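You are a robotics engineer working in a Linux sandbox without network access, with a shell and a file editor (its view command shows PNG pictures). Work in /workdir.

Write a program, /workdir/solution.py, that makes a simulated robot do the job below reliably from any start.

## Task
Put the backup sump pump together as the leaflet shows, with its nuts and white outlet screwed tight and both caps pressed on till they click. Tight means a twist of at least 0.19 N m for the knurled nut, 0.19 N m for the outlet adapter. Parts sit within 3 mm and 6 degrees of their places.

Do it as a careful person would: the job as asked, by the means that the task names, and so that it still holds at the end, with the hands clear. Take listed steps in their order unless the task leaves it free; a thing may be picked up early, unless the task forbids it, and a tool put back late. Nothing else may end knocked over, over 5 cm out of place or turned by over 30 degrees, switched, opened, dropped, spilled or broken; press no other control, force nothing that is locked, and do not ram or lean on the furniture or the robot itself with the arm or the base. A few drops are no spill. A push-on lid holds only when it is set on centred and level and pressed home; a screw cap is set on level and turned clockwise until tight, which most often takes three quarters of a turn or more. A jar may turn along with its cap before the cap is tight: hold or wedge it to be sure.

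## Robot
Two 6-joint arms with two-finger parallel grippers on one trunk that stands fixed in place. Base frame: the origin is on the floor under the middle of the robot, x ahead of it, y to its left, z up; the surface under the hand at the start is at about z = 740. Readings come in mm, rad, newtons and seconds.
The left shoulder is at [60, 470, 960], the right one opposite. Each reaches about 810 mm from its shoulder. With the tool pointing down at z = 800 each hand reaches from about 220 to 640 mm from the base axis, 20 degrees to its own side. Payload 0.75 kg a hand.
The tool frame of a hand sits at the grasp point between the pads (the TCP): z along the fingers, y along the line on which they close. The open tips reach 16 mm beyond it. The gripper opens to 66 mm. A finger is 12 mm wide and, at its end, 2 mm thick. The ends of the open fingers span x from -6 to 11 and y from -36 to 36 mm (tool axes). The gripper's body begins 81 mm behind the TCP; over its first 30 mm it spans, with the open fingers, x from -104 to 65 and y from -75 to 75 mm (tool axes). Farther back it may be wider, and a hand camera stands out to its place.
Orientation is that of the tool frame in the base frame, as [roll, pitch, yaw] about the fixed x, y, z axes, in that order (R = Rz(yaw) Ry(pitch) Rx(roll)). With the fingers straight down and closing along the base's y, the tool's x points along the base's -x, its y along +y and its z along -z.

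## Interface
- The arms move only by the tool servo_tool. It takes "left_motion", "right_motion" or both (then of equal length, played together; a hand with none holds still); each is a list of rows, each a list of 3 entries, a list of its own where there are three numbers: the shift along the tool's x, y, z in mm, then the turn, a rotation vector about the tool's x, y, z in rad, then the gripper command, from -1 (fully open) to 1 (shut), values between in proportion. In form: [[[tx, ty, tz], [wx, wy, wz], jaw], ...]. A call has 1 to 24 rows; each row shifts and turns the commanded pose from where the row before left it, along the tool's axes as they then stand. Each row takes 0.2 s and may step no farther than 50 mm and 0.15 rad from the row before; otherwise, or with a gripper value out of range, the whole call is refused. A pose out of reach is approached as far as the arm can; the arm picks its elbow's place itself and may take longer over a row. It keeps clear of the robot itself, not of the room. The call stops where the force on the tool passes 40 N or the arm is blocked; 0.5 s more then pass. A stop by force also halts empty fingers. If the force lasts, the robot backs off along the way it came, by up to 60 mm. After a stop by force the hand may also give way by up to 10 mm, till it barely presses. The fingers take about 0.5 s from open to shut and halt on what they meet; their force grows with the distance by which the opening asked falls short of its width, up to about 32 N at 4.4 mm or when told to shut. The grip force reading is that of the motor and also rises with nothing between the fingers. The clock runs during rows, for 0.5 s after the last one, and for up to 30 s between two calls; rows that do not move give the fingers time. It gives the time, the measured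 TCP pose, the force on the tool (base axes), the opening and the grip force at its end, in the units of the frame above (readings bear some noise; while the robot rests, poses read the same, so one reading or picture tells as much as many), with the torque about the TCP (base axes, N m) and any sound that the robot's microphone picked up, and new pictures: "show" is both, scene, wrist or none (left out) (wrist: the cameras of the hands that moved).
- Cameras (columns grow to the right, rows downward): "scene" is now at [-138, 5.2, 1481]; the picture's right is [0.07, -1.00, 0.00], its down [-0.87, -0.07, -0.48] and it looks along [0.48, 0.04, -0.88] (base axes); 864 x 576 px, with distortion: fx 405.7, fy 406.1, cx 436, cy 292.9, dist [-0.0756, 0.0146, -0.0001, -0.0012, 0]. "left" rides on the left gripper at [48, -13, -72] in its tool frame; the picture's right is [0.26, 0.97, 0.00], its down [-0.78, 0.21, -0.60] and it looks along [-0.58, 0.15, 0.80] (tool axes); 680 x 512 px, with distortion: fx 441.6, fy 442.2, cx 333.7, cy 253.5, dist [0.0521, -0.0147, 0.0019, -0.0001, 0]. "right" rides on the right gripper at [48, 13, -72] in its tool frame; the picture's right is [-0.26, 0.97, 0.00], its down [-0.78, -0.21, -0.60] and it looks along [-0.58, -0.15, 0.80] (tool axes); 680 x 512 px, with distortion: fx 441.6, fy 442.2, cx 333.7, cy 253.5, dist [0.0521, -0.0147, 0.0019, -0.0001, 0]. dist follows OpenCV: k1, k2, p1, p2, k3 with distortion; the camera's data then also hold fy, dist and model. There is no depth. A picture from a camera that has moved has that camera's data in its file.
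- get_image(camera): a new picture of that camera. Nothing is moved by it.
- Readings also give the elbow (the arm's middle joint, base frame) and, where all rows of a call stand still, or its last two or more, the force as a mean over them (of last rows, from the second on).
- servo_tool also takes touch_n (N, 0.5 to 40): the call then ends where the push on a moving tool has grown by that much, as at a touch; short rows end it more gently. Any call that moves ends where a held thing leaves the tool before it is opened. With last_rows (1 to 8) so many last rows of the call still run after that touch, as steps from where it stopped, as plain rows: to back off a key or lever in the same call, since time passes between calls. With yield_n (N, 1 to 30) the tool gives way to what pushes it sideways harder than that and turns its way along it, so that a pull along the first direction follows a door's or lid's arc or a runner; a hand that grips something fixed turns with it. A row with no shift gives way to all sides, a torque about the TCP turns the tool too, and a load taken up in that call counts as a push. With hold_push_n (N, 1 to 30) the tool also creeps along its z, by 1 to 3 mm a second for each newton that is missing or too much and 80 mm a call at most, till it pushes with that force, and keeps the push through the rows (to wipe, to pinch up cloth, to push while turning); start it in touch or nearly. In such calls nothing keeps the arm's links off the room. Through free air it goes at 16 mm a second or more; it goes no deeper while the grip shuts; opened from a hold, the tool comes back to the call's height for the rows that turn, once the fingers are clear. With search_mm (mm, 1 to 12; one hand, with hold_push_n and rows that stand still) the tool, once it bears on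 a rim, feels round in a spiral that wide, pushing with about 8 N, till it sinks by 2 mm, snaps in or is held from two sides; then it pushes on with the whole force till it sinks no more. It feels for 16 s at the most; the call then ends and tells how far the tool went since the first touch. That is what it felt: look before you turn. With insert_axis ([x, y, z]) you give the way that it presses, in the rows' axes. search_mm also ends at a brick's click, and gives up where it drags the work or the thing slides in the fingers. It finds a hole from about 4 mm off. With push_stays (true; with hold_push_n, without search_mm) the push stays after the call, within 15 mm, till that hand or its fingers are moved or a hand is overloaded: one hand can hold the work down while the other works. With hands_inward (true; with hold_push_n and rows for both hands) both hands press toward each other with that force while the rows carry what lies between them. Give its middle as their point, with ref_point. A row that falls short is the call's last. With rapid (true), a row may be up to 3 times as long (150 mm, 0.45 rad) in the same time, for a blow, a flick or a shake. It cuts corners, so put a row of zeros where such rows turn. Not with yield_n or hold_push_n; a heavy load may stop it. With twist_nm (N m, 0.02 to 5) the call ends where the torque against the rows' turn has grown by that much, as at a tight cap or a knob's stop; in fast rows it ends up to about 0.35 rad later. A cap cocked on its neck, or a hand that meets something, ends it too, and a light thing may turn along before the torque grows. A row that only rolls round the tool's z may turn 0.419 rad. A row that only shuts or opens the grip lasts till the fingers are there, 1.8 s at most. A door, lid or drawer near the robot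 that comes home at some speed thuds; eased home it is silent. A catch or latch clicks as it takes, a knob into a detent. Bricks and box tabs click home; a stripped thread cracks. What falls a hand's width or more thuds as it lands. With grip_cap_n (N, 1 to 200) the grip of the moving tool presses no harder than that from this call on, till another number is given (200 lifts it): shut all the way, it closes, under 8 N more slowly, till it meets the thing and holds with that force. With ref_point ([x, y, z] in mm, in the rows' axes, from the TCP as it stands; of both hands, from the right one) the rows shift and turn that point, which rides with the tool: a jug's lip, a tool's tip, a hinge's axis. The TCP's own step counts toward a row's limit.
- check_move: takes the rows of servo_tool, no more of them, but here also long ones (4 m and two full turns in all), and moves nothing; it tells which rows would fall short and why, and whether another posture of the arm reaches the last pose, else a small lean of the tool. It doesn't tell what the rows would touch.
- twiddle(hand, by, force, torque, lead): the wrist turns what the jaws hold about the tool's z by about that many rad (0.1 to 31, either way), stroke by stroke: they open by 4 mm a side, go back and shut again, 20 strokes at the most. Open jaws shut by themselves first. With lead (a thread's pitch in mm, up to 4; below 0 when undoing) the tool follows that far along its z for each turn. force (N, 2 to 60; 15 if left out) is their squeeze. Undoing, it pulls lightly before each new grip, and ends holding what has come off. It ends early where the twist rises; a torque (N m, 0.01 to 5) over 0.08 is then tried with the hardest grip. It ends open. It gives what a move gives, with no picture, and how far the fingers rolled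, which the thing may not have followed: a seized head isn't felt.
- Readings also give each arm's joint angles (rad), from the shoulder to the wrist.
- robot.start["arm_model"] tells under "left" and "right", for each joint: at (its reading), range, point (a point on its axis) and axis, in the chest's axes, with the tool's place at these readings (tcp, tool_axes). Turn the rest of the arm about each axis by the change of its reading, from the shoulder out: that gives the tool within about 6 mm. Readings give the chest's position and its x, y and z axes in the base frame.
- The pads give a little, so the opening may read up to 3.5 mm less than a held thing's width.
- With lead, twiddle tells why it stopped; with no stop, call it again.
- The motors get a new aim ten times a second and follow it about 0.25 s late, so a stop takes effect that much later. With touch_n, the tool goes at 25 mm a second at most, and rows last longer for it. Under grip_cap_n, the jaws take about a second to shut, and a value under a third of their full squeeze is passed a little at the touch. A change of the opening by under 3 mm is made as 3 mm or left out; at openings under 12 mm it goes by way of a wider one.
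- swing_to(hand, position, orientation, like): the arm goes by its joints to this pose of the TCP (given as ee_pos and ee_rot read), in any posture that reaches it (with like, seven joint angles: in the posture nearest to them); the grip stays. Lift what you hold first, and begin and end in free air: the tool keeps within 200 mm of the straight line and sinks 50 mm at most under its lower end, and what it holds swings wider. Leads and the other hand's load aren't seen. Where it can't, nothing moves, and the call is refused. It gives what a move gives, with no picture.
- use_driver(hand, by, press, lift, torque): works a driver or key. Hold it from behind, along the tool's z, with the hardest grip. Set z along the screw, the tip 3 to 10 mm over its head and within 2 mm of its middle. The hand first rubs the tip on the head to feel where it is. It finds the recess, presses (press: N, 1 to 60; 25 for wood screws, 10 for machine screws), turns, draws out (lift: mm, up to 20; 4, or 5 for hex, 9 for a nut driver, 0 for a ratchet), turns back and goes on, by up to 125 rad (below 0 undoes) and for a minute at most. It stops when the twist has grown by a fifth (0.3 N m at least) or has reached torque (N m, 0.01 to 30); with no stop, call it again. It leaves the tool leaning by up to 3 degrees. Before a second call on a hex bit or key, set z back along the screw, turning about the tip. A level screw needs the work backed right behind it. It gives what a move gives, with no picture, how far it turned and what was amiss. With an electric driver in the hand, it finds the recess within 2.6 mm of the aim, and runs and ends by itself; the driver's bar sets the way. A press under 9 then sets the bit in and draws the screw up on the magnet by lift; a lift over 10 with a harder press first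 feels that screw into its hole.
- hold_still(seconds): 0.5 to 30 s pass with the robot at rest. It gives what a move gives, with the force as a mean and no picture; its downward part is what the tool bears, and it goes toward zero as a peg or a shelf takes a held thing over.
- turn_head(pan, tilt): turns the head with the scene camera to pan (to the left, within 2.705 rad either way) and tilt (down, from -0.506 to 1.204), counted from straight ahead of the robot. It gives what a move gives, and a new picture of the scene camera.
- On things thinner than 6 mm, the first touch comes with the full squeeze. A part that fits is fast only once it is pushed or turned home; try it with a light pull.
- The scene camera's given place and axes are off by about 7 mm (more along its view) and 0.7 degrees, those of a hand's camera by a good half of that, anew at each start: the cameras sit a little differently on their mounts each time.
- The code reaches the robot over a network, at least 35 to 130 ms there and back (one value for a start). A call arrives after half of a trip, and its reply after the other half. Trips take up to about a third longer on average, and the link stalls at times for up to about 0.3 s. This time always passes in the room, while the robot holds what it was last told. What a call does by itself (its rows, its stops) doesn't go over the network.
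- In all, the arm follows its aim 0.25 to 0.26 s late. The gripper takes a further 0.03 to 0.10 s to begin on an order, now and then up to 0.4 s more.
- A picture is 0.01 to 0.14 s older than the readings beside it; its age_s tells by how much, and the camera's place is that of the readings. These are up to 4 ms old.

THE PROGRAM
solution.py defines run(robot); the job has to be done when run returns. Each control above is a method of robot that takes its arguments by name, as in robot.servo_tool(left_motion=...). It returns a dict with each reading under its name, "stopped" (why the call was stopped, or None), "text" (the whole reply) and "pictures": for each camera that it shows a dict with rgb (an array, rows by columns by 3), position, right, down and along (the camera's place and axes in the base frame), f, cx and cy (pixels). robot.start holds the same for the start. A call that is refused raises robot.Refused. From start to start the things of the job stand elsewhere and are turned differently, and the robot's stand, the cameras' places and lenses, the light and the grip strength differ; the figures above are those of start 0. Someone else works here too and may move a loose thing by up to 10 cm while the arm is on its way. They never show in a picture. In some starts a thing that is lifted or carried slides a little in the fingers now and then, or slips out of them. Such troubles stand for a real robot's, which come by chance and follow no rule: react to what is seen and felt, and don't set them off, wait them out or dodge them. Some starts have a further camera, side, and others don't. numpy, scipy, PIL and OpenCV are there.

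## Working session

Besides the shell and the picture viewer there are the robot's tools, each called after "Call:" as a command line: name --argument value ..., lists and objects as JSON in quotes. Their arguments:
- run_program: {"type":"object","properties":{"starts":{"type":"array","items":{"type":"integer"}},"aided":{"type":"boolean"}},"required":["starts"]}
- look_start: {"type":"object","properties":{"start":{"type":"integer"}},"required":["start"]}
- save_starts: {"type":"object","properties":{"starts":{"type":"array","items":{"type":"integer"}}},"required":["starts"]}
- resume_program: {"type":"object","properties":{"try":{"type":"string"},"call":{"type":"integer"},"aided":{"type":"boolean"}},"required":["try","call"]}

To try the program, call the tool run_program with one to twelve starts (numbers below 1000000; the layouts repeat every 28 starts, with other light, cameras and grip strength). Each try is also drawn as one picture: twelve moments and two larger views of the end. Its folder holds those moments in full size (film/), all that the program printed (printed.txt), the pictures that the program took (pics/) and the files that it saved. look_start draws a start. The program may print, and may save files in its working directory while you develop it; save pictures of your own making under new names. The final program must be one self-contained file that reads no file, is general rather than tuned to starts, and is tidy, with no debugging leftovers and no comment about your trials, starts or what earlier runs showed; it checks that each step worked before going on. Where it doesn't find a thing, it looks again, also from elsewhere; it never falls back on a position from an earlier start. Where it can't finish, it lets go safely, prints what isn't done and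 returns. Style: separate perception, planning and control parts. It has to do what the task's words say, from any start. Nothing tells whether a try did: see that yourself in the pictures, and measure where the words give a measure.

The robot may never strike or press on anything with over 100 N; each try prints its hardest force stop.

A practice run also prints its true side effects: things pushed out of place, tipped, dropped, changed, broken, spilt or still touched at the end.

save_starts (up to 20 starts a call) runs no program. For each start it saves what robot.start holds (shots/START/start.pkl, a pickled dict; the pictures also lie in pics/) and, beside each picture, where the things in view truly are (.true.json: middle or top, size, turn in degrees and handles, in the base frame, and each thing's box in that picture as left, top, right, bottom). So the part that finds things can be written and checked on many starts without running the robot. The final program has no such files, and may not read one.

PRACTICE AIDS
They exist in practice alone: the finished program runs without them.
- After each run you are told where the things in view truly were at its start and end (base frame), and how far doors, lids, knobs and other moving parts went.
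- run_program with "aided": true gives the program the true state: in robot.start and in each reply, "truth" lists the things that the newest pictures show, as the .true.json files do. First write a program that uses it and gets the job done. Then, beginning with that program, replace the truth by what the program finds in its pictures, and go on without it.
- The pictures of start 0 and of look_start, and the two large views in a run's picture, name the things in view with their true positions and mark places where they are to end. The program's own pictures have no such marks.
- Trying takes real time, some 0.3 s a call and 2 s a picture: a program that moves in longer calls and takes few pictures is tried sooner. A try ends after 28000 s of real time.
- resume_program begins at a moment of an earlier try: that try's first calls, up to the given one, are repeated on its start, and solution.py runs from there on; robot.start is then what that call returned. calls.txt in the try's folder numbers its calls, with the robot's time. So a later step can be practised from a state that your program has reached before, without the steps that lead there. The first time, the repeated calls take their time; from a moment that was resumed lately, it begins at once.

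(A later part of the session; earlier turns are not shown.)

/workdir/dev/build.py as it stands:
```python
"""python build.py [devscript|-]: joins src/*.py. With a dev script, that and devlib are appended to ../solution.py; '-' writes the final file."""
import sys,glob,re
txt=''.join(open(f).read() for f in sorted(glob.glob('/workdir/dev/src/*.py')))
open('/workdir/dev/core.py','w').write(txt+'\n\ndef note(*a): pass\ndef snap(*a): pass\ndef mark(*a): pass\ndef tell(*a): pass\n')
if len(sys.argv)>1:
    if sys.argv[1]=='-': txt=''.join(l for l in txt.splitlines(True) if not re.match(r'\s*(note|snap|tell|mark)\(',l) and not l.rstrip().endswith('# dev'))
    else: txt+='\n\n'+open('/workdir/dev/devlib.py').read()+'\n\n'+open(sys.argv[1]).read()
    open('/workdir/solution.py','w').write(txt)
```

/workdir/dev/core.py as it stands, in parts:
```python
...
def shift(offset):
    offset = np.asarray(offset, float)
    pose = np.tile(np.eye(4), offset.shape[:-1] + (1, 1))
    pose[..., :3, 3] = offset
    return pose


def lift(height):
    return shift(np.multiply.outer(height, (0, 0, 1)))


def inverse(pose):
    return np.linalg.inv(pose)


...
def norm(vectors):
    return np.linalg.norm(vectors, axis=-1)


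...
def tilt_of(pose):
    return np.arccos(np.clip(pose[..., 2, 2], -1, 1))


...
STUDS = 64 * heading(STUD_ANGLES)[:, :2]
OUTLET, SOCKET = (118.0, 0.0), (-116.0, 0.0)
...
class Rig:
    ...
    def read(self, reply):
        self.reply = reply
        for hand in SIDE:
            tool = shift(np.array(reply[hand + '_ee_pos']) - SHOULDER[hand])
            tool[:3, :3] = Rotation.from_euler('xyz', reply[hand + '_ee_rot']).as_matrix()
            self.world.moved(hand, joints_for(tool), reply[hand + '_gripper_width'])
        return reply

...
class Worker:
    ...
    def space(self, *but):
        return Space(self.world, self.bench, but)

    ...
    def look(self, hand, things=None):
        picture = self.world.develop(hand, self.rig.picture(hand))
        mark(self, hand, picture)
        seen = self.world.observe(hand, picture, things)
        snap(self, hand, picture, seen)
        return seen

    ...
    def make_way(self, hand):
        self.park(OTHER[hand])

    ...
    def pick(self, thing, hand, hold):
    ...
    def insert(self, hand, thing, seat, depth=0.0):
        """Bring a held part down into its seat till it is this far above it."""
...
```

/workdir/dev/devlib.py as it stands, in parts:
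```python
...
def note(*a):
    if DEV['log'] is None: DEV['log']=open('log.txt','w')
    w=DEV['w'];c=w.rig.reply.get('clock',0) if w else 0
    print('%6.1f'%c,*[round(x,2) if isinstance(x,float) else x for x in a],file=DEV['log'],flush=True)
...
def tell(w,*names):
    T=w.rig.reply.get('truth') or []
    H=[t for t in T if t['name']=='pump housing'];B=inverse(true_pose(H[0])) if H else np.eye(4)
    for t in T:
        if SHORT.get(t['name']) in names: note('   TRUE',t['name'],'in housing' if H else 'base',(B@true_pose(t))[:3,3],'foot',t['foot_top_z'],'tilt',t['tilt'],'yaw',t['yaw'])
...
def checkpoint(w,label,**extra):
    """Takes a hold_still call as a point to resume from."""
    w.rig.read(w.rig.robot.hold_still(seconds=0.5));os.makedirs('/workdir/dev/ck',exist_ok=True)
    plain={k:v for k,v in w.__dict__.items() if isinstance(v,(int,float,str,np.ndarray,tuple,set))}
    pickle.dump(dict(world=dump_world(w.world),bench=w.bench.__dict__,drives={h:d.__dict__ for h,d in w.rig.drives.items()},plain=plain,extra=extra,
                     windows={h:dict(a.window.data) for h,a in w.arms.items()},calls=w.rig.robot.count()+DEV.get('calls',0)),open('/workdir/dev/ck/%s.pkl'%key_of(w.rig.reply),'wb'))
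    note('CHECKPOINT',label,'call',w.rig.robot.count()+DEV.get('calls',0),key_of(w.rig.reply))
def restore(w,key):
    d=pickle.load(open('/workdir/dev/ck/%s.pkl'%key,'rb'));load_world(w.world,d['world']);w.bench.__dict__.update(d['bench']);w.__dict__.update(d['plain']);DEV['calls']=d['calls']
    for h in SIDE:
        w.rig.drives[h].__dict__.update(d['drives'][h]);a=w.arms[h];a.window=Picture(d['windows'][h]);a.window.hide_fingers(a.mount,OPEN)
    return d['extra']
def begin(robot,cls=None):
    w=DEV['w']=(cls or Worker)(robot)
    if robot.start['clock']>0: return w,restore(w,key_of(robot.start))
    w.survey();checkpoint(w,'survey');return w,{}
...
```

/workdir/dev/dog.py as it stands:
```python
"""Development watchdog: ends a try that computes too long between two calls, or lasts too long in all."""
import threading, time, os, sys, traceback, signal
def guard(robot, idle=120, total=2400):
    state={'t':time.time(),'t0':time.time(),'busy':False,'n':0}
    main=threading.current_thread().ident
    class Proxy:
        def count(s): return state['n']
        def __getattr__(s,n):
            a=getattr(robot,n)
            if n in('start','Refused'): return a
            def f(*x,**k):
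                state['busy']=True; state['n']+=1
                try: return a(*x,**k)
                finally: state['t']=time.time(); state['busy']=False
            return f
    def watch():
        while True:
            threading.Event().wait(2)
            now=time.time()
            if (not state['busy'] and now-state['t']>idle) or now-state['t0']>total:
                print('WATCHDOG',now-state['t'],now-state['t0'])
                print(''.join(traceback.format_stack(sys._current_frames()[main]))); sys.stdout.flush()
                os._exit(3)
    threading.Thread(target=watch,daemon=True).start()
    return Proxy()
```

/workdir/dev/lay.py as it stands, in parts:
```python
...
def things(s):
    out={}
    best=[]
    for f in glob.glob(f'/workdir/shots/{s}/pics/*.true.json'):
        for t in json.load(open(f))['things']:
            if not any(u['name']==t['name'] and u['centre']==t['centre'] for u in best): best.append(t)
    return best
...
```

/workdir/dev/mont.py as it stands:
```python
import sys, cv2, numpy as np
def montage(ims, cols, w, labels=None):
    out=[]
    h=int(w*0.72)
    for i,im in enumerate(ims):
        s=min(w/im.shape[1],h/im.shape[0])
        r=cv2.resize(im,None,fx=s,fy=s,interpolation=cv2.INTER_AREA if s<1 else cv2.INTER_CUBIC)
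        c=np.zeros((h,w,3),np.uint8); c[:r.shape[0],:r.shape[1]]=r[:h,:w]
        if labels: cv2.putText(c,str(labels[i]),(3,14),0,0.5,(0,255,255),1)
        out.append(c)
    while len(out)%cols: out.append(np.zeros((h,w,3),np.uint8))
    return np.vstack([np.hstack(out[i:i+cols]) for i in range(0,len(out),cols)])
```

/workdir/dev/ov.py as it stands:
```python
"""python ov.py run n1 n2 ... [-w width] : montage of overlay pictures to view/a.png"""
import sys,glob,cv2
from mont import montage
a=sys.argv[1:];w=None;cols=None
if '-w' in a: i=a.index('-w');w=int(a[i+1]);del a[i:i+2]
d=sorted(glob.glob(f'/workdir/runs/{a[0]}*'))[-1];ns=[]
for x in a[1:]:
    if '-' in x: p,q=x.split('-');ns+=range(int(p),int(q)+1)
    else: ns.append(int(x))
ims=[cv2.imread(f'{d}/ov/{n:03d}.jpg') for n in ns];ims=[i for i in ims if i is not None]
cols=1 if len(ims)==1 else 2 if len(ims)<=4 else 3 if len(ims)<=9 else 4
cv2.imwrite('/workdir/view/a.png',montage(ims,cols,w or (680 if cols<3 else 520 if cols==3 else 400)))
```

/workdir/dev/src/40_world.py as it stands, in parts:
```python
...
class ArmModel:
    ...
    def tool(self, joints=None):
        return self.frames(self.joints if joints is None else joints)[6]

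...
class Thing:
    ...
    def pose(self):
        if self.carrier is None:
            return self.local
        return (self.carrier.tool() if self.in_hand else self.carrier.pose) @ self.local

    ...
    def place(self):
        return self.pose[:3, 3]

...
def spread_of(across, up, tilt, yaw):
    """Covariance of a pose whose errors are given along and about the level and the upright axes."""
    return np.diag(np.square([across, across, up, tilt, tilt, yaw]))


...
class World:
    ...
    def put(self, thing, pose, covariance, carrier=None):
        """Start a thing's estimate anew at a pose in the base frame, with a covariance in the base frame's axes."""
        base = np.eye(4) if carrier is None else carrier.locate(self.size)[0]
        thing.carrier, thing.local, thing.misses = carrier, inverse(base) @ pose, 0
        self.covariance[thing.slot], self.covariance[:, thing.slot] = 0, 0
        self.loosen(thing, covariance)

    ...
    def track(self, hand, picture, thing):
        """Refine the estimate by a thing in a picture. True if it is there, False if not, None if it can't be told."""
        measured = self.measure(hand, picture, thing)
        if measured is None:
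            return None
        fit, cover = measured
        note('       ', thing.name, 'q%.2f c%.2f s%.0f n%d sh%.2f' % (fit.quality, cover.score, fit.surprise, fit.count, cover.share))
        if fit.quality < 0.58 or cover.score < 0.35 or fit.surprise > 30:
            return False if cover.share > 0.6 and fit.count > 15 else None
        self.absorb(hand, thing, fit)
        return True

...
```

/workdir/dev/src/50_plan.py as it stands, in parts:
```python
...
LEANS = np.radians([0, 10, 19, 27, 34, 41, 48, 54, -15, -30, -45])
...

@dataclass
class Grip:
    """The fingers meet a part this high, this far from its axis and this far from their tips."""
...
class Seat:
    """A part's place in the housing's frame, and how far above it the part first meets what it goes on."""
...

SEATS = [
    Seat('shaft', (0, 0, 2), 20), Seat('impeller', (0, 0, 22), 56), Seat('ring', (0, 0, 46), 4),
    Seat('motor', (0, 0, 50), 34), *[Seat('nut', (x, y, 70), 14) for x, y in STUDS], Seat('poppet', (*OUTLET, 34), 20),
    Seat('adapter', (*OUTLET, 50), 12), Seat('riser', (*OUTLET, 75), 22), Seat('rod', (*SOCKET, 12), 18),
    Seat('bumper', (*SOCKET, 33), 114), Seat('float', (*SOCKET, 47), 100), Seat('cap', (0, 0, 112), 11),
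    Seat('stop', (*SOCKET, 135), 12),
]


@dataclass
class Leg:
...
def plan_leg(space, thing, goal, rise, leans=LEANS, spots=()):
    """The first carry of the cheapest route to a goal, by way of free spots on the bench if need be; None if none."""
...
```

```bash
cd /workdir; grep -v '^ *[0-9.]*        ' runs/019*/log.txt | cut -c1-190
```

```text
  87.7       ? housing [412.2  51.8 740. ] q0.52 c0.83 s2 n476 sh1.00 b0.83
  87.7       ? housing [413.6  66.5 740. ] q0.52 c0.84 s2 n476 sh1.00 b0.83
  87.7       ? housing [413.6  66.6 740. ] q0.52 c0.85 s2 n476 sh1.00 b0.84
  87.7       ? motor [497.5 346.1 740. ] q0.62 c0.74 s2 n410 sh1.00 b0.80
  87.7       ? motor [486.5 336.  740. ] q0.62 c0.75 s2 n408 sh1.00 b0.80
  87.7       ? motor [486.5 336.  740. ] q0.62 c0.74 s2 n408 sh1.00 b0.80
  87.7       ? motor [497.5 346.1 740. ] q0.59 c0.74 s2 n406 sh1.00 b0.80
  87.7       ? motor [486.5 336.  740. ] q0.60 c0.74 s2 n406 sh1.00 b0.80
  87.7       ? motor [486.5 336.  740. ] q0.60 c0.74 s2 n406 sh1.00 b0.80
  87.7       ? ring [321.8 361.7 749. ] q0.84 c0.86 s0 n141 sh0.73 b0.81
  87.7       ? ring [324.2 364.4 749. ] q0.84 c0.86 s0 n141 sh0.73 b0.81
  87.7       ? ring [324.1 364.4 749. ] q0.84 c0.86 s0 n141 sh0.73 b0.81
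  87.7       ? adapter [ 282.6 -193.2  740. ] q0.44 c0.82 s4 n32 sh1.00 b0.93
  87.7       ? adapter [ 250.4 -263.2  740. ] q0.49 c0.65 s7 n17 sh0.67 b0.62
  87.7       ? cap [419.1 160.2 740. ] q0.42 c0.67 s4 n66 sh1.00 b0.83
  87.7     pic 1 left seen | miss
  87.7     pic 2 left seen | miss
  87.7       ? cap [ 884.9 -144.3  740. ] q0.37 c0.57 s2 n38 sh1.00 b0.31
  87.7     pic 3 left seen | miss
  87.7       ? adapter [ 326.4 -214.   740. ] q0.93 c0.91 s2 n104 sh1.00 b0.96
  87.7       ? riser [311.  -97.8 740. ] q0.95 c0.91 s0 n77 sh1.00 b0.99
  87.7     pic 4 left seen adapter riser | miss
  87.7       ? ring [333.5 396.4 749. ] q0.89 c0.87 s0 n187 sh1.00 b0.81
  87.7       ? impeller [385.3 568.6 740. ] q0.85 c0.73 s0 n37 sh0.64 b0.93
  87.7       ? impeller [386.3 586.8 740. ] q0.86 c0.73 s0 n36 sh0.65 b0.92
  87.7       ? impeller [386.7 587.9 740. ] q0.86 c0.74 s0 n36 sh0.66 b0.92
  87.7       ? cap [429.2 204.4 740. ] q0.40 c0.60 s0 n79 sh1.00 b0.76
  87.7     pic 5 left seen ring | miss
  87.7       ? cap [402.7 -29.7 740. ] q0.61 c0.72 s0 n61 sh1.00 b0.66
  87.7       ? cap [407.2 -30.7 740. ] q0.61 c0.72 s0 n61 sh1.00 b0.66
  87.7       ? cap [407.2 -30.7 740. ] q0.61 c0.72 s0 n61 sh1.00 b0.66
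  87.7     pic 6 right seen adapter riser | miss
  87.7       ? float [ 642.2 -273.5  740. ] q0.98 c0.86 s0 n93 sh1.00 b0.82
  87.7     pic 7 right seen float | miss
  87.7     pic 8 right seen | miss
  87.7       ? housing [409.2  85.3 740. ] q0.53 c0.69 s0 n416 sh0.81 b0.86
  87.7       ? housing [414.1  85.6 740. ] q0.54 c0.70 s0 n408 sh0.79 b0.87
  87.7       ? housing [414.2  85.7 740. ] q0.54 c0.70 s0 n408 sh0.79 b0.87
  87.7       ? housing [409.2  85.3 740. ] q0.41 c0.68 s1 n562 sh0.92 b0.87
  87.7       ? housing [413.3  84.5 740. ] q0.52 c0.69 s0 n556 sh0.92 b0.84
  87.7       ? housing [414.3  85.8 740. ] q0.52 c0.69 s0 n555 sh0.91 b0.84
  87.7       ? cap [599.6 467.8 740. ] q0.97 c0.84 s1 n36 sh1.00 b0.94
  87.7     pic 9 right seen ring cap | miss
  87.7     pic 10 right seen adapter riser float | miss
  87.7       ? housing [412.   93.1 740. ] q0.46 c0.77 s0 n543 sh1.00 b0.89
  87.7       ? housing [412.2  89.2 740. ] q0.45 c0.77 s0 n544 sh1.00 b0.89
  87.7       ? housing [412.2  89.2 740. ] q0.45 c0.77 s0 n531 sh1.00 b0.89
  87.7       ? housing [412.   93.1 740. ] q0.83 c0.94 s0 n520 sh1.00 b1.00
  87.7       ? motor [498.4 368.6 740. ] q0.86 c0.94 s0 n413 sh1.00 b0.98
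  87.7       ? motor [498.4 368.6 740. ] q0.82 c0.90 s0 n409 sh1.00 b0.98
  87.7       ? nut [531.9 212.2 740. ] q0.92 c0.86 s0 n37 sh1.00 b1.00
  87.7     pic 11 left seen ring riser adapter housing motor nut | miss
  87.7     pic 12 left seen nut housing | miss
  87.7       ? poppet [ 581.7 -153.2  740. ] q0.76 c0.89 s0 n37 sh0.96 b0.55
  87.7     pic 13 left seen nut housing poppet | miss
  87.7       ? nut [ 448.8 -134.6  740. ] q0.84 c0.83 s0 n32 sh1.00 b1.00
  87.7       ? bumper [ 343.5 -287.1  740. ] q0.44 c0.65 s0 n29 sh1.00 b0.93
  87.7       ? bumper [ 343.1 -287.8  740. ] q0.44 c0.65 s0 n29 sh1.00 b0.93
  87.7       ? bumper [ 343.1 -287.8  740. ] q0.44 c0.65 s0 n29 sh1.00 b0.93
  87.7       ? stop [234.5  64.7 740. ] q0.77 c0.68 s0 n16 sh0.47 b0.73
  87.7       ? stop [232.4  66.9 740. ] q0.77 c0.68 s0 n16 sh0.47 b0.73
  87.7       ? stop [232.4  66.9 740. ] q0.77 c0.68 s0 n16 sh0.47 b0.73
  87.7     pic 14 left seen housing adapter riser nut | miss
  87.7       ? impeller [376.6 568.7 740. ] q0.82 c0.74 s0 n38 sh0.64 b0.92
  87.7       ? impeller [377.  584.5 740. ] q0.85 c0.73 s0 n38 sh0.65 b0.92
  87.7       ? impeller [377.1 584.6 740. ] q0.85 c0.73 s0 n38 sh0.65 b0.92
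  87.7       ? nut [287.9 172.1 740. ] q0.91 c0.94 s0 n34 sh1.00 b0.99
  87.7     pic 15 left seen housing ring motor nut nut | miss
  87.7       ? bumper [ 341.  -279.7  740. ] q1.00 c0.87 s0 n35 sh0.96 b0.99
  87.7       ? stop [240.  64. 740.] q0.93 c0.76 s0 n22 sh1.00 b0.89
  87.7       ? rod [ 534.9 -219.2  744. ] q0.80 c0.72 s0 n94 sh1.00 b0.65
  87.7       ? rack [ 537. -158.  740.] q0.93 c0.85 s0 n227 sh1.00 b1.00
  87.7     pic 16 right seen housing adapter riser poppet nut nut float rack shaft rod bumper stop | miss
  87.7     pic 17 right seen float rod nut poppet rack | miss
  87.7     pic 18 right seen housing poppet rack motor shaft | miss
  87.7     pic 19 right seen housing motor ring cap stop nut rack | miss
  87.7     pic 20 right seen adapter riser float rod rack nut housing poppet bumper shaft | miss
  87.7 search ['impeller'] left 193.19 [470.8 389.2 947.1]
 106.3       ? impeller [375.1 578.6 740. ] q0.89 c0.73 s0 n56 sh0.44 b0.95
 106.3       ? impeller [377.3 583.1 740. ] q0.91 c0.73 s0 n56 sh0.44 b0.95
 106.3       ? impeller [377.3 583.1 740. ] q0.89 c0.73 s0 n56 sh0.44 b0.95
 106.3     pic 21 left seen motor cap ring | miss
 106.3 search ['impeller'] left 125.6 [122.1 680.2 940.7]
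 119.9       ? impeller [369.6 586.6 740. ] q0.92 c0.59 s0 n113 sh1.00 b0.95
 119.9     pic 22 left seen cap motor impeller | miss
 119.9 search [] left 116.99 [534.4 593.9 937.5]
 130.1     pic 23 left seen cap | miss
 131.3 CHECKPOINT survey call 31 131.3_5920_-3702
 131.3   est-true housing [-2.5  2.   0.2] -0.21
 131.3   est-true shaft [-2.5  1.3  0.1] 
 131.3   est-true impeller [-2.6  3.1  0. ] 
 131.3   est-true ring [-2.2  2.4 -0.2] 
 131.3   est-true motor [-2.5  2.   0. ] -0.05
 131.3   est-true nut [-2.6  1.9 -0. ] 
 131.3   est-true nut [-2.6  2.1 -0. ] 
 131.3   est-true nut [-2.7  1.4 -0.2] 
 131.3   est-true poppet [-2.6  1.1  0. ] 
 131.3   est-true adapter [-2.9  1.3  0.1] 
 131.3   est-true riser [-3.2  1.5  0.5] 
 131.3   est-true rod [-2.5  0.1 -5. ] 
 131.3   est-true bumper [-2.8  1.2 -0.2] 
 131.3   est-true float [-2.8  0.8  0.1] 
 131.3   est-true cap [-1.9  2.5 -0.1] 
 131.3   est-true stop [-2.6  2.4 -0.1] 
 131.3 ===== shaft
 131.3 leg shaft right hold (3, 23) cost 0.8 2.0 -1
 148.4     pic 24 right seen housing rack shaft | miss
 150.2     pic 25 right seen rack cap housing shaft | miss
 152.0     pic 26 right seen rack cap shaft | miss
 152.0   settle [ 1.1  0.8 -0.7]
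 153.0   settle [0.2 1.6 2.3]
 153.8   settle [-0.8  0.5 -0.1]
 154.8   shut shaft 6.8 29.2
 156.7     pic 27 right seen shaft rack | miss
 156.7   in hand [-1.5  0.1 -1.1  0.  -0.  -0. ]
 156.7    TRUE impeller shaft in housing [172.9 137.   43. ] foot [783.0, 859.0] tilt 2 yaw -92.0
 163.2     pic 28 right seen housing motor shaft | miss
 163.2   at [ 0.   1.7 58.9 -0.2 -0.1  0.3]
 165.1     pic 29 right seen housing shaft motor | miss
 165.1   at [-0.1 -0.7 33.3 -0.1 -0.3 -0.1]
 166.6     pic 30 right seen housing shaft motor | miss
 166.6   settle [ 0.7 -0.9 -0. ]
 167.7   settle [ 0.2 -0.5 -1.7]
 168.5   settle [ 0.3 -1.1 -1.4]
 169.3   settle [ 0.7 -0.4 -1.1]
 170.1   at [-0.4 -0.5 22.3  0.   0.  -0. ]
 171.5     pic 31 right seen housing shaft nut | miss
 171.5   tried [ 0.1 -0.2 13.2  0.   0.2 -0.1] [-4.0, -4.7, 2.1]
 173.2     pic 32 right seen housing shaft nut | miss
 173.2   down [ 2.  -0.7  4.3 -0.2 -0.2 -0.1] [0.1, -1.5, 7.2]
 173.2    TRUE impeller shaft in housing [-1.1  0.5  6. ] foot [746.0, 822.0] tilt 2 yaw -120.0
 176.1     pic 33 right seen housing nut shaft motor | miss
 176.1    TRUE impeller shaft in housing [ 0.  -0.4  6. ] foot [746.0, 822.0] tilt 0 yaw -120.0
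 176.1   rests [-0.9  1.   5.7] 0.68
 177.5 CHECKPOINT shaft call 54 177.5_3635_906
 177.5 ===== impeller
 177.5 leg impeller left hold (0, 1) cost 0.3 0.3 -1
 195.7     pic 34 left seen impeller | miss
 197.5     pic 35 left seen impeller | miss
 199.5     pic 36 left seen impeller | miss
 199.5   settle [ 0.5  0.1 -0.2]
 200.6   shut impeller 23.1 28.5
 202.4     pic 37 left seen impeller | miss
 202.4   in hand [ 0.5  0.1 -0.4  0.  -0.  -0. ]
 202.4    TRUE impeller in housing [-490.3  -69.8   38. ] foot [778.0, 830.0] tilt 0 yaw 141.0
 212.4     pic 38 left seen impeller housing nut | miss
 212.4   at [-1.6 -2.8 95.  -0.   0.3 -0. ]
 214.3     pic 39 left seen impeller housing nut | miss
 214.3   at [-0.2 -0.8 69.5 -0.2  0.3 -0.3]
 215.8     pic 40 left seen impeller housing nut | miss
 215.8   settle [-1.2  0.   0.4]
 216.9   settle [-0.8  0.4 -0.1]
 217.7   settle [-0.  -0.2  0.8]
 217.7   at [ 0.2 -0.1 59.8 -0.1  0.2  0.1]
 219.1     pic 41 left seen housing impeller | miss
 219.1   tried [ 2.3  0.5 52.2  0.1 -0.7 -0.1] [2.1, -1.8, 8.9]
 219.1     pic 42 left seen housing impeller | miss
 219.1   at [ 2.4  0.5 52.2  0.2 -0.7 -0. ]
 221.1     pic 43 left seen housing impeller nut | miss
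 221.1   at [ 0.3  0.6 70.9 -0.  -0.2  0. ]
 222.5     pic 44 left seen impeller housing nut | miss
 222.5   settle [ 0.9 -0.3  0.7]
 223.6   settle [-1.2  1.9 -2.3]
 224.4   settle [-0.1 -0.4  0.9]
 224.4   at [ 0.3 -0.3 59.9  0.   0.1  0.2]
 225.8     pic 45 left seen housing impeller | miss
 225.8   tried [ 1.5 -0.3 52.2  0.1 -0.5 -0.4] [-3.9, 4.1, 5.2]
 225.8     pic 46 left seen housing impeller | miss
 225.8   at [ 1.5 -0.3 52.2  0.1 -0.5 -0.4]
 227.9     pic 47 left seen housing impeller nut | miss
 227.9   at [ 1.2 -0.1 68.9 -0.1 -0.1 -0.3]
 229.3     pic 48 left seen housing impeller nut | miss
 229.3   settle [ 1.1 -1.6  1.6]
 230.4   settle [-0.4  0.1 -1.2]
 230.4   at [-0.3 -0.3 57.8 -0.1  0.   0.2]
 231.8     pic 49 left seen housing impeller | miss
 231.8   tried [ 1.6  0.3 52.2  0.2 -0.4 -0.3] [2.6, -2.7, 8.5]
 231.8     pic 50 left seen housing impeller | miss
 231.8   at [ 1.6  0.3 52.2  0.2 -0.4 -0.3]
 233.8     pic 51 left seen housing impeller nut | miss
 233.8   at [-1.   0.3 70.4  0.1 -0.  -0. ]
 235.3     pic 52 left seen impeller housing nut | miss
 235.3   settle [-0.1  0.4  0.4]
 235.3   at [-0.4  0.1 59.4 -0.2  0.2 -0. ]
 237.0     pic 53 left seen housing impeller | miss
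 237.0   tried [ 1.6  0.4 51.9 -0.1 -0.2  0.1] [2.6, -3.5, 6.9]
 239.8     pic 54 left seen housing | miss shaft1 impeller1
 239.8   down [ 3.8  1.1  4.3  0.1 -0.6  0.1] [0.9, -0.8, 7.1]
 239.8    TRUE impeller in housing [ 0.9  1.6 27. ] foot [764.0, 822.0] tilt 4 yaw 86.0
 243.0     pic 55 left seen housing impeller shaft rack | miss
 243.0    TRUE impeller in housing [ 0.  -0.4 26. ] foot [766.0, 819.0] tilt 0 yaw 86.0
 243.0   rests [ 0.4  0.3 25.5] 0.26
 244.5 CHECKPOINT impeller call 88 244.5_807_-3690
 244.5 ===== ring
 244.5 leg ring left hold (1, 1) cost 0.6 19.1 -1
 252.0     pic 56 left seen ring motor cap | miss
 253.8     pic 57 left seen ring motor | miss
 255.3     pic 58 left seen ring motor | miss
 255.3   settle [ 0.5 -0.1 -0.3]
 256.5   shut ring 5.3 29.2
 258.3     pic 59 left seen ring motor | miss
 258.3   in hand [ 0.6 -0.5 -0.3 -0.  -0.   0. ]
 258.3    TRUE seal ring in housing [-292.3 -106.1   51. ] foot [791.0, 798.0] tilt 0 yaw -86.0
 265.9     pic 60 left seen impeller housing ring poppet shaft rack | miss
 265.9   at [ 0.2 -1.  42.9  0.  -0.3 -0.2]
 267.9     pic 61 left seen ring shaft rack | miss impeller1
 267.9   at [-2.4 -1.3 16.7 -0.   0.3  0.1]
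 269.4     pic 62 left seen impeller ring shaft rack | miss
 269.4   settle [-1.2  0.1 -0.2]
 270.5   settle [-0.2 -1.3 -0.1]
 271.3   settle [-1.6  0.9 -0.2]
 272.1   settle [-0.  -0.3  1.2]
 272.1   at [ 0.2 -0.1  8.2  0.3 -0.2  0.2]
 273.3     pic 63 left seen impeller ring rack | miss
 273.3   tried [-0.6  0.1  2.3 -0.1 -0.1  0. ] [-1.9, 1.7, 2.3]
 274.6     pic 64 left seen impeller ring rack | miss
 274.6   down [-0.1  0.3  2.4  0.  -0.2  0.1] [-2.7, 2.7, 4.1]
 274.6    TRUE seal ring in housing [-1.  -0.5 49. ] foot [788.0, 795.0] tilt 1 yaw -158.0
 277.6     pic 65 left seen housing ring impeller rack poppet shaft | miss
 277.6    TRUE seal ring in housing [-1.  -0.5 46. ] foot [786.0, 792.0] tilt 0 yaw -158.0
 277.6   rests [-0.2  0.3 45.4] 0.37
 279.2 CHECKPOINT ring call 106 279.2_533_-3694
 279.2 ===== motor
 279.2 leg motor left hold (0, 8) cost 1.2 1.4 -1
 285.7     pic 66 left seen motor housing nut ring rack | miss
 287.6     pic 67 left seen motor nut housing ring | miss
 290.2     pic 68 left seen motor nut housing | miss
 290.2   settle [-0.9 -0.8 -0.9]
 291.5   shut motor 55.9 29.0
 293.3     pic 69 left seen motor nut housing | miss
 293.3   in hand [ 0.5 -0.  -1.2 -0.  -0.  -0. ]
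 293.3    TRUE pump motor in housing [-275.2   50.6   30.5] foot [770.0, 845.0] tilt 1 yaw 168.0
 303.7     pic 70 left seen motor | miss
 303.7   at [-0.5 -2.  72.3 -0.2  0.3 -0.2]
 305.5     pic 71 left seen motor housing | miss
 305.5   at [-0.7 -1.2 47.8 -0.2  0.3  0.2]
 307.1     pic 72 left seen motor housing | miss
 307.1   settle [0.6 0.3 0. ]
 307.1   at [-0.3  0.6 37.  -0.   0.2  0.2]
 308.8     pic 73 left seen motor housing nut | miss
 308.8   tried [-0.3 -0.1 25.6  0.3  0.3  0.2] [0.7, -0.6, -2.1]
 311.0     pic 74 left seen motor housing nut | miss
 311.0   down [-0.4  0.4  1.4 -0.1 -0.2  0. ] [0.6, -1.2, 5.0]
 311.0    TRUE pump motor in housing [-0.7 -0.6 52. ] foot [792.0, 865.0] tilt 0 yaw -94.0
 313.8     pic 75 left seen motor housing nut | miss
 313.8    TRUE pump motor in housing [-0.8  0.4 52. ] foot [792.0, 865.0] tilt 0 yaw -94.0
 313.8   rests [-0.2  0.2 51.4] 0.1
 315.3 CHECKPOINT motor call 121 315.3_840_-3694
 315.3 ===== nut
 315.3 leg nut left hold (0, 22) cost 0.0 0.2 -1
 324.7     pic 76 left seen nut | miss
 326.4     pic 77 left seen nut | miss
 328.0     pic 78 left seen nut | miss
 328.0   settle [0.1 0.3 0.6]
 329.6   shut nut 23.8 28.9
 331.4     pic 79 left seen | miss nut1
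 331.4 SETBACK the nut is not in the hand
```

```bash
cd /workdir/dev; python ov.py 019 41 54 61 72 78 79 -w 560; grep -B4 -E 'pic (54|61|78|79) ' ../runs/019*/log.txt | cut -c1-150
```

```text
 239.8         housing q0.76 c0.82 s1 n210 sh0.50
 239.8         impeller q0.47 c0.64 s4 n188 sh0.78
 239.8         shaft q0.47 c0.47 s0 n30 sh1.00
 239.8         housing q0.76 c0.82 s1 n210 sh0.50
 239.8     pic 54 left seen housing | miss shaft1 impeller1
--
 267.9         housing q0.55 c0.65 s4 n122 sh0.38
 267.9         ring q0.99 c0.83 s0 n66 sh0.34
 267.9         shaft q0.87 c0.80 s0 n19 sh0.88
 267.9         rack q0.98 c0.74 s1 n56 sh0.21
 267.9     pic 61 left seen ring shaft rack | miss impeller1
--
 324.7     pic 76 left seen nut | miss
 326.4         nut q0.82 c0.42 s0 n107 sh1.00
 326.4     pic 77 left seen nut | miss
 328.0         nut q0.80 c0.61 s0 n132 sh1.00
 328.0     pic 78 left seen nut | miss
 328.0   settle [0.1 0.3 0.6]
 329.6   shut nut 23.8 28.9
 331.4         nut q0.86 c0.33 s0 n89 sh0.91
 331.4     pic 79 left seen | miss nut1
```

View /workdir/view/a.png

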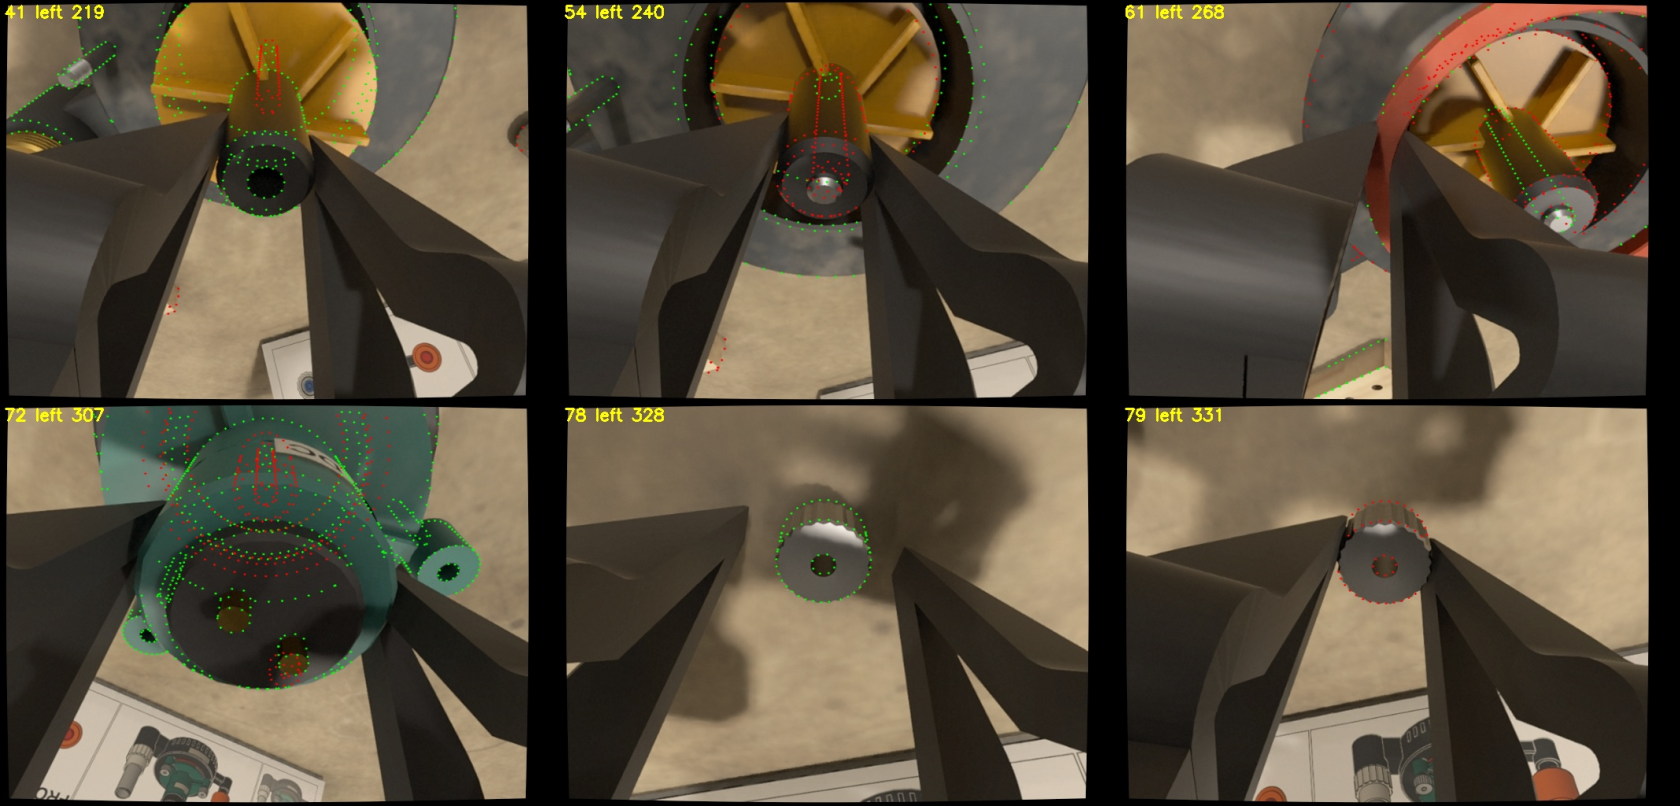

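```bash
cd /workdir/dev; python - <<'E'
p='src/40_world.py';s=open(p).read()
s=s.replace("if fit.quality < 0.58 or cover.score < 0.35 or fit.surprise > 30:","if fit.quality < 0.52 or fit.quality + 0.5 * min(cover.score, 0.7) < 0.87 or fit.surprise > 30:")
open(p,'w').write(s)
p='src/50_plan.py';s=open(p).read()
old=s[s.index("SEATS = ["):s.index("@dataclass\nclass Leg")]
s=s.replace(old,'''SEATS = [
    Seat('shaft', (0, 0, 6), 18), Seat('impeller', (0, 0, 26), 56), Seat('ring', (0, 0, 46), 4),
    Seat('motor', (0, 0, 52), 32), *[Seat('nut', (x, y, 72), 12) for x, y in STUDS], Seat('poppet', (*OUTLET, 34), 20),
    Seat('adapter', (*OUTLET, 50), 12), Seat('riser', (*OUTLET, 75), 22), Seat('rod', (*SOCKET, 12), 18),
    Seat('bumper', (*SOCKET, 33), 114), Seat('float', (*SOCKET, 47), 100), Seat('cap', (0, 0, 114), 11),
    Seat('stop', (*SOCKET, 135), 12),
]


''')
open(p,'w').write(s)
p='devlib.py';s=open(p).read()
s+='''
def say(w,r,hand):
    note('  reply',r['stopped'],'|',' / '.join(l for l in r['text'].split('\\n') if not l.startswith(('left_','right_','chest','clock','head'))),'F',r[hand+'_ft_force'],'M',r[hand+'_moment'],'w',r[hand+'_gripper_width'],'q',np.degrees(w.arms[hand].joints))
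'''
open(p,'w').write(s)
E
cat > x4.py <<'E'
def run(robot):
    robot=guard(robot,total=2000)
    w,extra=begin(robot);rig=w.rig
    seat=SEATS[4];thing=w.world.things[6]
    goal=w.housing.pose@shift(seat.place)
    leg=plan_leg(w.space(),thing,goal@lift(12),25,LEANS[:1]);hand=leg.hand;arm=w.arms[hand]
    w.make_way(hand)
    w.pick(thing,hand,leg.hold);tell(w,'nut')
    w.insert(hand,thing,seat,6);tell(w,'nut')
    checkpoint(w,'nut on stud',hand=hand)
    for k,by in enumerate((3,6,12,20,31)):
        r=rig.read(robot.twiddle(hand=hand,by=by,force=15,torque=0.25,lead=1.0));say(w,r,hand)
        w.world.put(thing,w.housing.pose@shift((*seat.place[:2],(inverse(w.housing.pose)@thing.pose)[2,3])),spread_of(.3,3,.02,.01),w.housing)
        w.look(hand);rig.reply=robot.get_image(camera=hand);tell(w,'nut');note('nut est',thing.local[:3,3],'tool',(inverse(w.housing.pose)@arm.tool())[:3,3],np.degrees(tilt_of(arm.tool())))
        if 'twist' in r['text'] and k>1 and 'rose' in r['text']: break
E
python build.py x4.py
```

```text
(no output)
```

Call:
resume_program --try "019_start3" --call 121 --aided true

```text
start 3: the program crashed; ended at 315 s after 0 calls; force stops 0; side effects: none; picture: runs/020_start3/film.png
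truly, at the start (base frame, mm): pump housing middle [414.0, 80.0, 782.0], turned -94.0 degrees; impeller shaft middle [540.0, -95.0, 782.0], turned -90.0 degrees; impeller middle [380.0, 580.0, 766.0], turned 141.0 degrees; seal ring middle [328.0, 386.0, 755.0], turned -86.0 degrees; pump motor middle [487.0, 347.0, 776.0], turned 168.0 degrees; check poppet middle [587.0, -158.0, 759.0], turned -55.0 degrees; riser pipe middle [303.0, -105.0, 780.0], turned 96.0 degrees; float rod middle [540.0, -215.0, 811.0], turned -90.0 degrees; float bumper middle [344.0, -283.0, 747.0], turned 70.0 degrees; float middle [643.0, -269.0, 765.0], turned 157.0 degrees; knurled nut middle [291.0, 170.0, 748.0], turned -72.0 degrees; knurled nut middle [449.0, -136.0, 748.0], turned -175.0 degrees; knurled nut middle [532.0, 209.0, 748.0], turned -113.0 degrees; terminal cap middle [603.0, 490.0, 750.0], turned -108.0 degrees; outlet adapter middle [347.0, -176.0, 763.0], turned -57.0 degrees; float stop middle [238.0, 66.0, 749.0], turned 77.0 degrees
truly, at the end (base frame, mm): pump housing middle [414.0, 80.0, 782.0], turned -94.0 degrees; impeller shaft middle [414.0, 86.0, 784.0], turned -121.0 degrees; impeller middle [414.0, 86.0, 793.0], turned 86.0 degrees; seal ring middle [414.0, 87.0, 789.0], turned -158.0 degrees; pump motor middle [425.0, 86.0, 828.0], turned -94.0 degrees; check poppet middle [587.0, -158.0, 759.0], turned -55.0 degrees; riser pipe middle [303.0, -105.0, 780.0], turned 96.0 degrees; float rod middle [540.0, -215.0, 811.0], turned -90.0 degrees; float bumper middle [344.0, -283.0, 747.0], turned 70.0 degrees; float middle [643.0, -269.0, 765.0], turned 157.0 degrees; knurled nut middle [291.0, 170.0, 748.0], turned -72.0 degrees; knurled nut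 middle [449.0, -136.0, 748.0], turned -175.0 degrees; knurled nut middle [532.0, 209.0, 748.0], turned -113.0 degrees; terminal cap middle [603.0, 490.0, 750.0], turned -108.0 degrees; outlet adapter middle [347.0, -176.0, 763.0], turned -57.0 degrees; float stop middle [238.0, 66.0, 749.0], turned 77.0 degrees
Traceback (most recent call last):
  File "solution.py", line 1673, in run
    w,extra=begin(robot);rig=w.rig
            ~~~~~^^^^^^^
  File "solution.py", line 1660, in begin
    if robot.start['clock']>0: return w,restore(w,key_of(robot.start))
                                        ~~~~~~~^^^^^^^^^^^^^^^^^^^^^^^
  File "solution.py", line 1654, in restore
    d=pickle.load(open('/workdir/dev/ck/%s.pkl'%key,'rb'));load_world(w.world,d['world']);w.bench.__dict__.update(d['bench']);w.__dict__.update(d['plain']);DEV['calls']=d['calls']
                  ~~~~^^^^^^^^^^^^^^^^^^^^^^^^^^^^^^^^^^^
FileNotFoundError: [Errno 2] No such file or directory: '/workdir/dev/ck/315.3_842_-3694.pkl'
```

```bash
cd /workdir/dev; python - <<'E'
p='devlib.py';s=open(p).read()
s=s.replace("def restore(w,key):\n","def restore(w,key):\n    key=min((f[:-4] for f in os.listdir('/workdir/dev/ck')),key=lambda k:norm((np.array(k.split('_'),float)-np.array(key.split('_'),float))*(100,1,1)))\n")
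open(p,'w').write(s)
E
python build.py x4.py
```

```text
(no output)
```

Call:
resume_program --try "019_start3" --call 121 --aided true

```text
start 3: the program ran to its end; ended at 435 s after 28 calls; force stops 0; side effects: standby nut is still touched; picture: runs/021_start3/film.png
truly, at the start (base frame, mm): pump housing middle [414.0, 80.0, 782.0], turned -94.0 degrees; impeller shaft middle [540.0, -95.0, 782.0], turned -90.0 degrees; impeller middle [380.0, 580.0, 766.0], turned 141.0 degrees; seal ring middle [328.0, 386.0, 755.0], turned -86.0 degrees; pump motor middle [487.0, 347.0, 776.0], turned 168.0 degrees; check poppet middle [587.0, -158.0, 759.0], turned -55.0 degrees; riser pipe middle [303.0, -105.0, 780.0], turned 96.0 degrees; float rod middle [540.0, -215.0, 811.0], turned -90.0 degrees; float bumper middle [344.0, -283.0, 747.0], turned 70.0 degrees; float middle [643.0, -269.0, 765.0], turned 157.0 degrees; knurled nut middle [291.0, 170.0, 748.0], turned -72.0 degrees; knurled nut middle [449.0, -136.0, 748.0], turned -175.0 degrees; knurled nut middle [532.0, 209.0, 748.0], turned -113.0 degrees; terminal cap middle [603.0, 490.0, 750.0], turned -108.0 degrees; outlet adapter middle [347.0, -176.0, 763.0], turned -57.0 degrees; float stop middle [238.0, 66.0, 749.0], turned 77.0 degrees
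truly, at the end (base frame, mm): pump housing middle [414.0, 81.0, 782.0], turned -94.0 degrees; seal ring middle [414.0, 87.0, 789.0], turned -157.0 degrees; pump motor middle [424.0, 86.0, 828.0], turned -94.0 degrees; check poppet middle [587.0, -158.0, 759.0], turned -55.0 degrees; riser pipe middle [303.0, -105.0, 780.0], turned 96.0 degrees; float rod middle [540.0, -215.0, 811.0], turned -90.0 degrees; float bumper middle [344.0, -283.0, 747.0], turned 70.0 degrees; float middle [643.0, -269.0, 765.0], turned 157.0 degrees; knurled nut middle [291.0, 170.0, 748.0], turned -72.0 degrees; knurled nut middle [449.0, -136.0, 748.0], turned -175.0 degrees; knurled nut middle [478.0, 83.0, 826.0], turned 17.0 degrees; terminal cap middle [603.0, 490.0, 750.0], turned -108.0 degrees; outlet adapter middle [347.0, -176.0, 763.0], turned -57.0 degrees; float stop middle [238.0, 66.0, 749.0], turned 77.0 degrees; leaflet middle [750.0, 172.0, 873.0], turned -87.0 degrees; utility light switch middle [500.0, -546.0, 1204.0], turned to 50.0 degrees (shut 0.0, open 50.0)
truly, parts that move: utility light switch turns from 0 (shut) to 50 (open) degrees: 50 at the start, 50 to 50 on the way, 50 at the end
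```

```bash
cd /workdir; cat > dev/lg <<'E'
#!/bin/bash
# lg [run] : log without the per-fit lines
d=$(ls -d /workdir/runs/${1:-}* | tail -1); grep -v -E '^ *[0-9.]* {7,}' $d/log.txt | cut -c1-${W:-230}
E
chmod +x dev/lg; dev/lg
```

```text
 315.3 leg nut left hold (0, 22) cost 0.0 0.2 -1
 324.7     pic 1 left seen nut | miss
 326.4     pic 2 left seen nut | miss
 328.2     pic 3 left seen nut | miss
 328.2   settle [-0.9  1.1 -0.7]
 329.1   settle [ 0.4 -0.3  0.2]
 330.1   shut nut 23.8 29.2
 331.9     pic 4 left seen nut | miss
 331.9   in hand [0.5 0.7 1.  0.  0.  0. ]
 331.9    TRUE knurled nut in housing [ -75.2 -129.     0. ] foot [740.0, 757.0] tilt 0 yaw -72.0
 331.9    TRUE knurled nut in housing [219.  50.   0.] foot [740.0, 757.0] tilt 0 yaw -175.0
 331.9    TRUE knurled nut in housing [-130.   109.8   40. ] foot [780.0, 797.0] tilt 0 yaw -112.0
 335.2     pic 5 left seen nut housing motor | miss
 335.2   at [-2.  -2.4 51.9 -0.1  0.2  0.1]
 337.1     pic 6 left seen housing nut motor | miss
 337.1   at [-1.1  0.2 25.4 -0.   0.1 -0.1]
 338.6     pic 7 left seen housing nut motor | miss
 338.6   settle [0.4 0.1 0.4]
 338.6   at [ 0.3  0.2 15.4  0.   0.   0. ]
 340.4     pic 8 left seen housing motor nut | miss
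 340.4   tried [ 0.4  0.1  3.8  0.4 -0.1  0. ] [-0.3, 0.2, 4.2]
 341.7     pic 9 left seen housing motor nut | miss
 341.7   down [ 0.5  0.   3.7  0.3 -0.4 -0.1] [13.4, -12.5, -1.6]
 341.7    TRUE knurled nut in housing [ -75.2 -129.     0. ] foot [740.0, 757.0] tilt 0 yaw -72.0
 341.7    TRUE knurled nut in housing [219.  50.   0.] foot [740.0, 757.0] tilt 0 yaw -175.0
 341.7    TRUE knurled nut in housing [-0.5 63.7 78. ] foot [818.0, 835.0] tilt 0 yaw -120.0
 343.2 CHECKPOINT nut on stud call 134 343.2_778_-3694
 372.1   reply the arm has no room for the strokes | fingers rolled: 2.67 / strokes: 5 / stopped: the arm has no room for the strokes F [-3.1, 3.7, -0.5] M [-0.26, 0.19, 0.03] w 20.9 q [-42.2  49.4  56.9  -2.9  70.6 175.2]
 372.1     pic 10 left seen housing motor | miss nut1
   0.0    TRUE knurled nut in housing [ -75.2 -129.     0. ] foot [740.0, 757.0] tilt 0 yaw -72.0
   0.0    TRUE knurled nut in housing [219.  50.   0.] foot [740.0, 757.0] tilt 0 yaw -175.0
   0.0    TRUE knurled nut in housing [-0.5 63.7 77. ] foot [817.0, 835.0] tilt 0 yaw 91.0
   0.0 nut est [ 0.  64.  59.4] tool [-2.9 60.2 81.1] 177.32
 407.9   reply the arm has no room for the strokes | fingers rolled: 1.379 / strokes: 4 / stopped: the arm has no room for the strokes F [-2.9, 3.3, 0.0] M [-0.26, -0.01, 0.05] w 20.0 q [-42.2  52.2  50.3  -2.2  73.7 175.1]
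 407.9     pic 11 left seen housing motor | miss nut1
   0.0    TRUE knurled nut in housing [ -74.2 -128.9    0. ] foot [740.0, 757.0] tilt 0 yaw -72.0
   0.0    TRUE knurled nut in housing [220.   50.1   0. ] foot [740.0, 757.0] tilt 0 yaw -175.0
   0.0    TRUE knurled nut in housing [-0.5 63.7 77. ] foot [817.0, 834.0] tilt 0 yaw -23.0
   0.0 nut est [ 0.  64.  59.4] tool [ 4.9 73.5 88.2] 176.36
 429.6   reply the grip shut on nothing | fingers rolled: 0.0 / strokes: 0 / stopped: the grip shut on nothing F [2.3, -1.6, 1.1] M [0.16, 0.08, -0.03] w 0.0 q [-40.5  52.3  50.3  -2.3  72.8 130.6]
 429.6     pic 12 left seen housing | miss
   0.0    TRUE knurled nut in housing [ -74.2 -128.9    0. ] foot [740.0, 757.0] tilt 0 yaw -72.0
   0.0    TRUE knurled nut in housing [220.   50.1   0. ] foot [740.0, 757.0] tilt 0 yaw -175.0
   0.0    TRUE knurled nut in housing [-0.5 63.7 77. ] foot [817.0, 834.0] tilt 0 yaw 17.0
   0.0 nut est [ 0.  64.  59.4] tool [-5.7 86.2 87.6] 175.41
 432.1   reply the jaws are shut, and hold nothing | fingers rolled: 0.0 / strokes: 0 / stopped: the jaws are shut, and hold nothing F [2.1, -1.3, 1.4] M [0.16, 0.09, -0.01] w 0.0 q [-40.5  52.3  50.3  -2.3  72.8 130.6]
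 432.1     pic 13 left seen housing | miss
   0.0    TRUE knurled nut in housing [ -74.2 -128.9    0. ] foot [740.0, 757.0] tilt 0 yaw -72.0
   0.0    TRUE knurled nut in housing [220.   50.1   0. ] foot [740.0, 757.0] tilt 0 yaw -175.0
   0.0    TRUE knurled nut in housing [-0.5 63.7 77. ] foot [817.0, 834.0] tilt 0 yaw 17.0
   0.0 nut est [ 0.  64.  59.4] tool [-5.8 86.2 87.4] 175.33
 434.5   reply the jaws are shut, and hold nothing | fingers rolled: 0.0 / strokes: 0 / stopped: the jaws are shut, and hold nothing F [0.6, -1.6, 0.5] M [0.18, 0.11, -0.02] w 0.0 q [-40.5  52.3  50.3  -2.3  72.7 130.6]
 434.5     pic 14 left seen housing | miss
   0.0    TRUE knurled nut in housing [ -74.2 -128.9    0. ] foot [740.0, 757.0] tilt 0 yaw -72.0
   0.0    TRUE knurled nut in housing [220.   50.1   0. ] foot [740.0, 757.0] tilt 0 yaw -175.0
   0.0    TRUE knurled nut in housing [-0.5 63.7 77. ] foot [817.0, 834.0] tilt 0 yaw 17.0
   0.0 nut est [-0.  64.  59.4] tool [-5.9 86.1 87.3] 175.27
```

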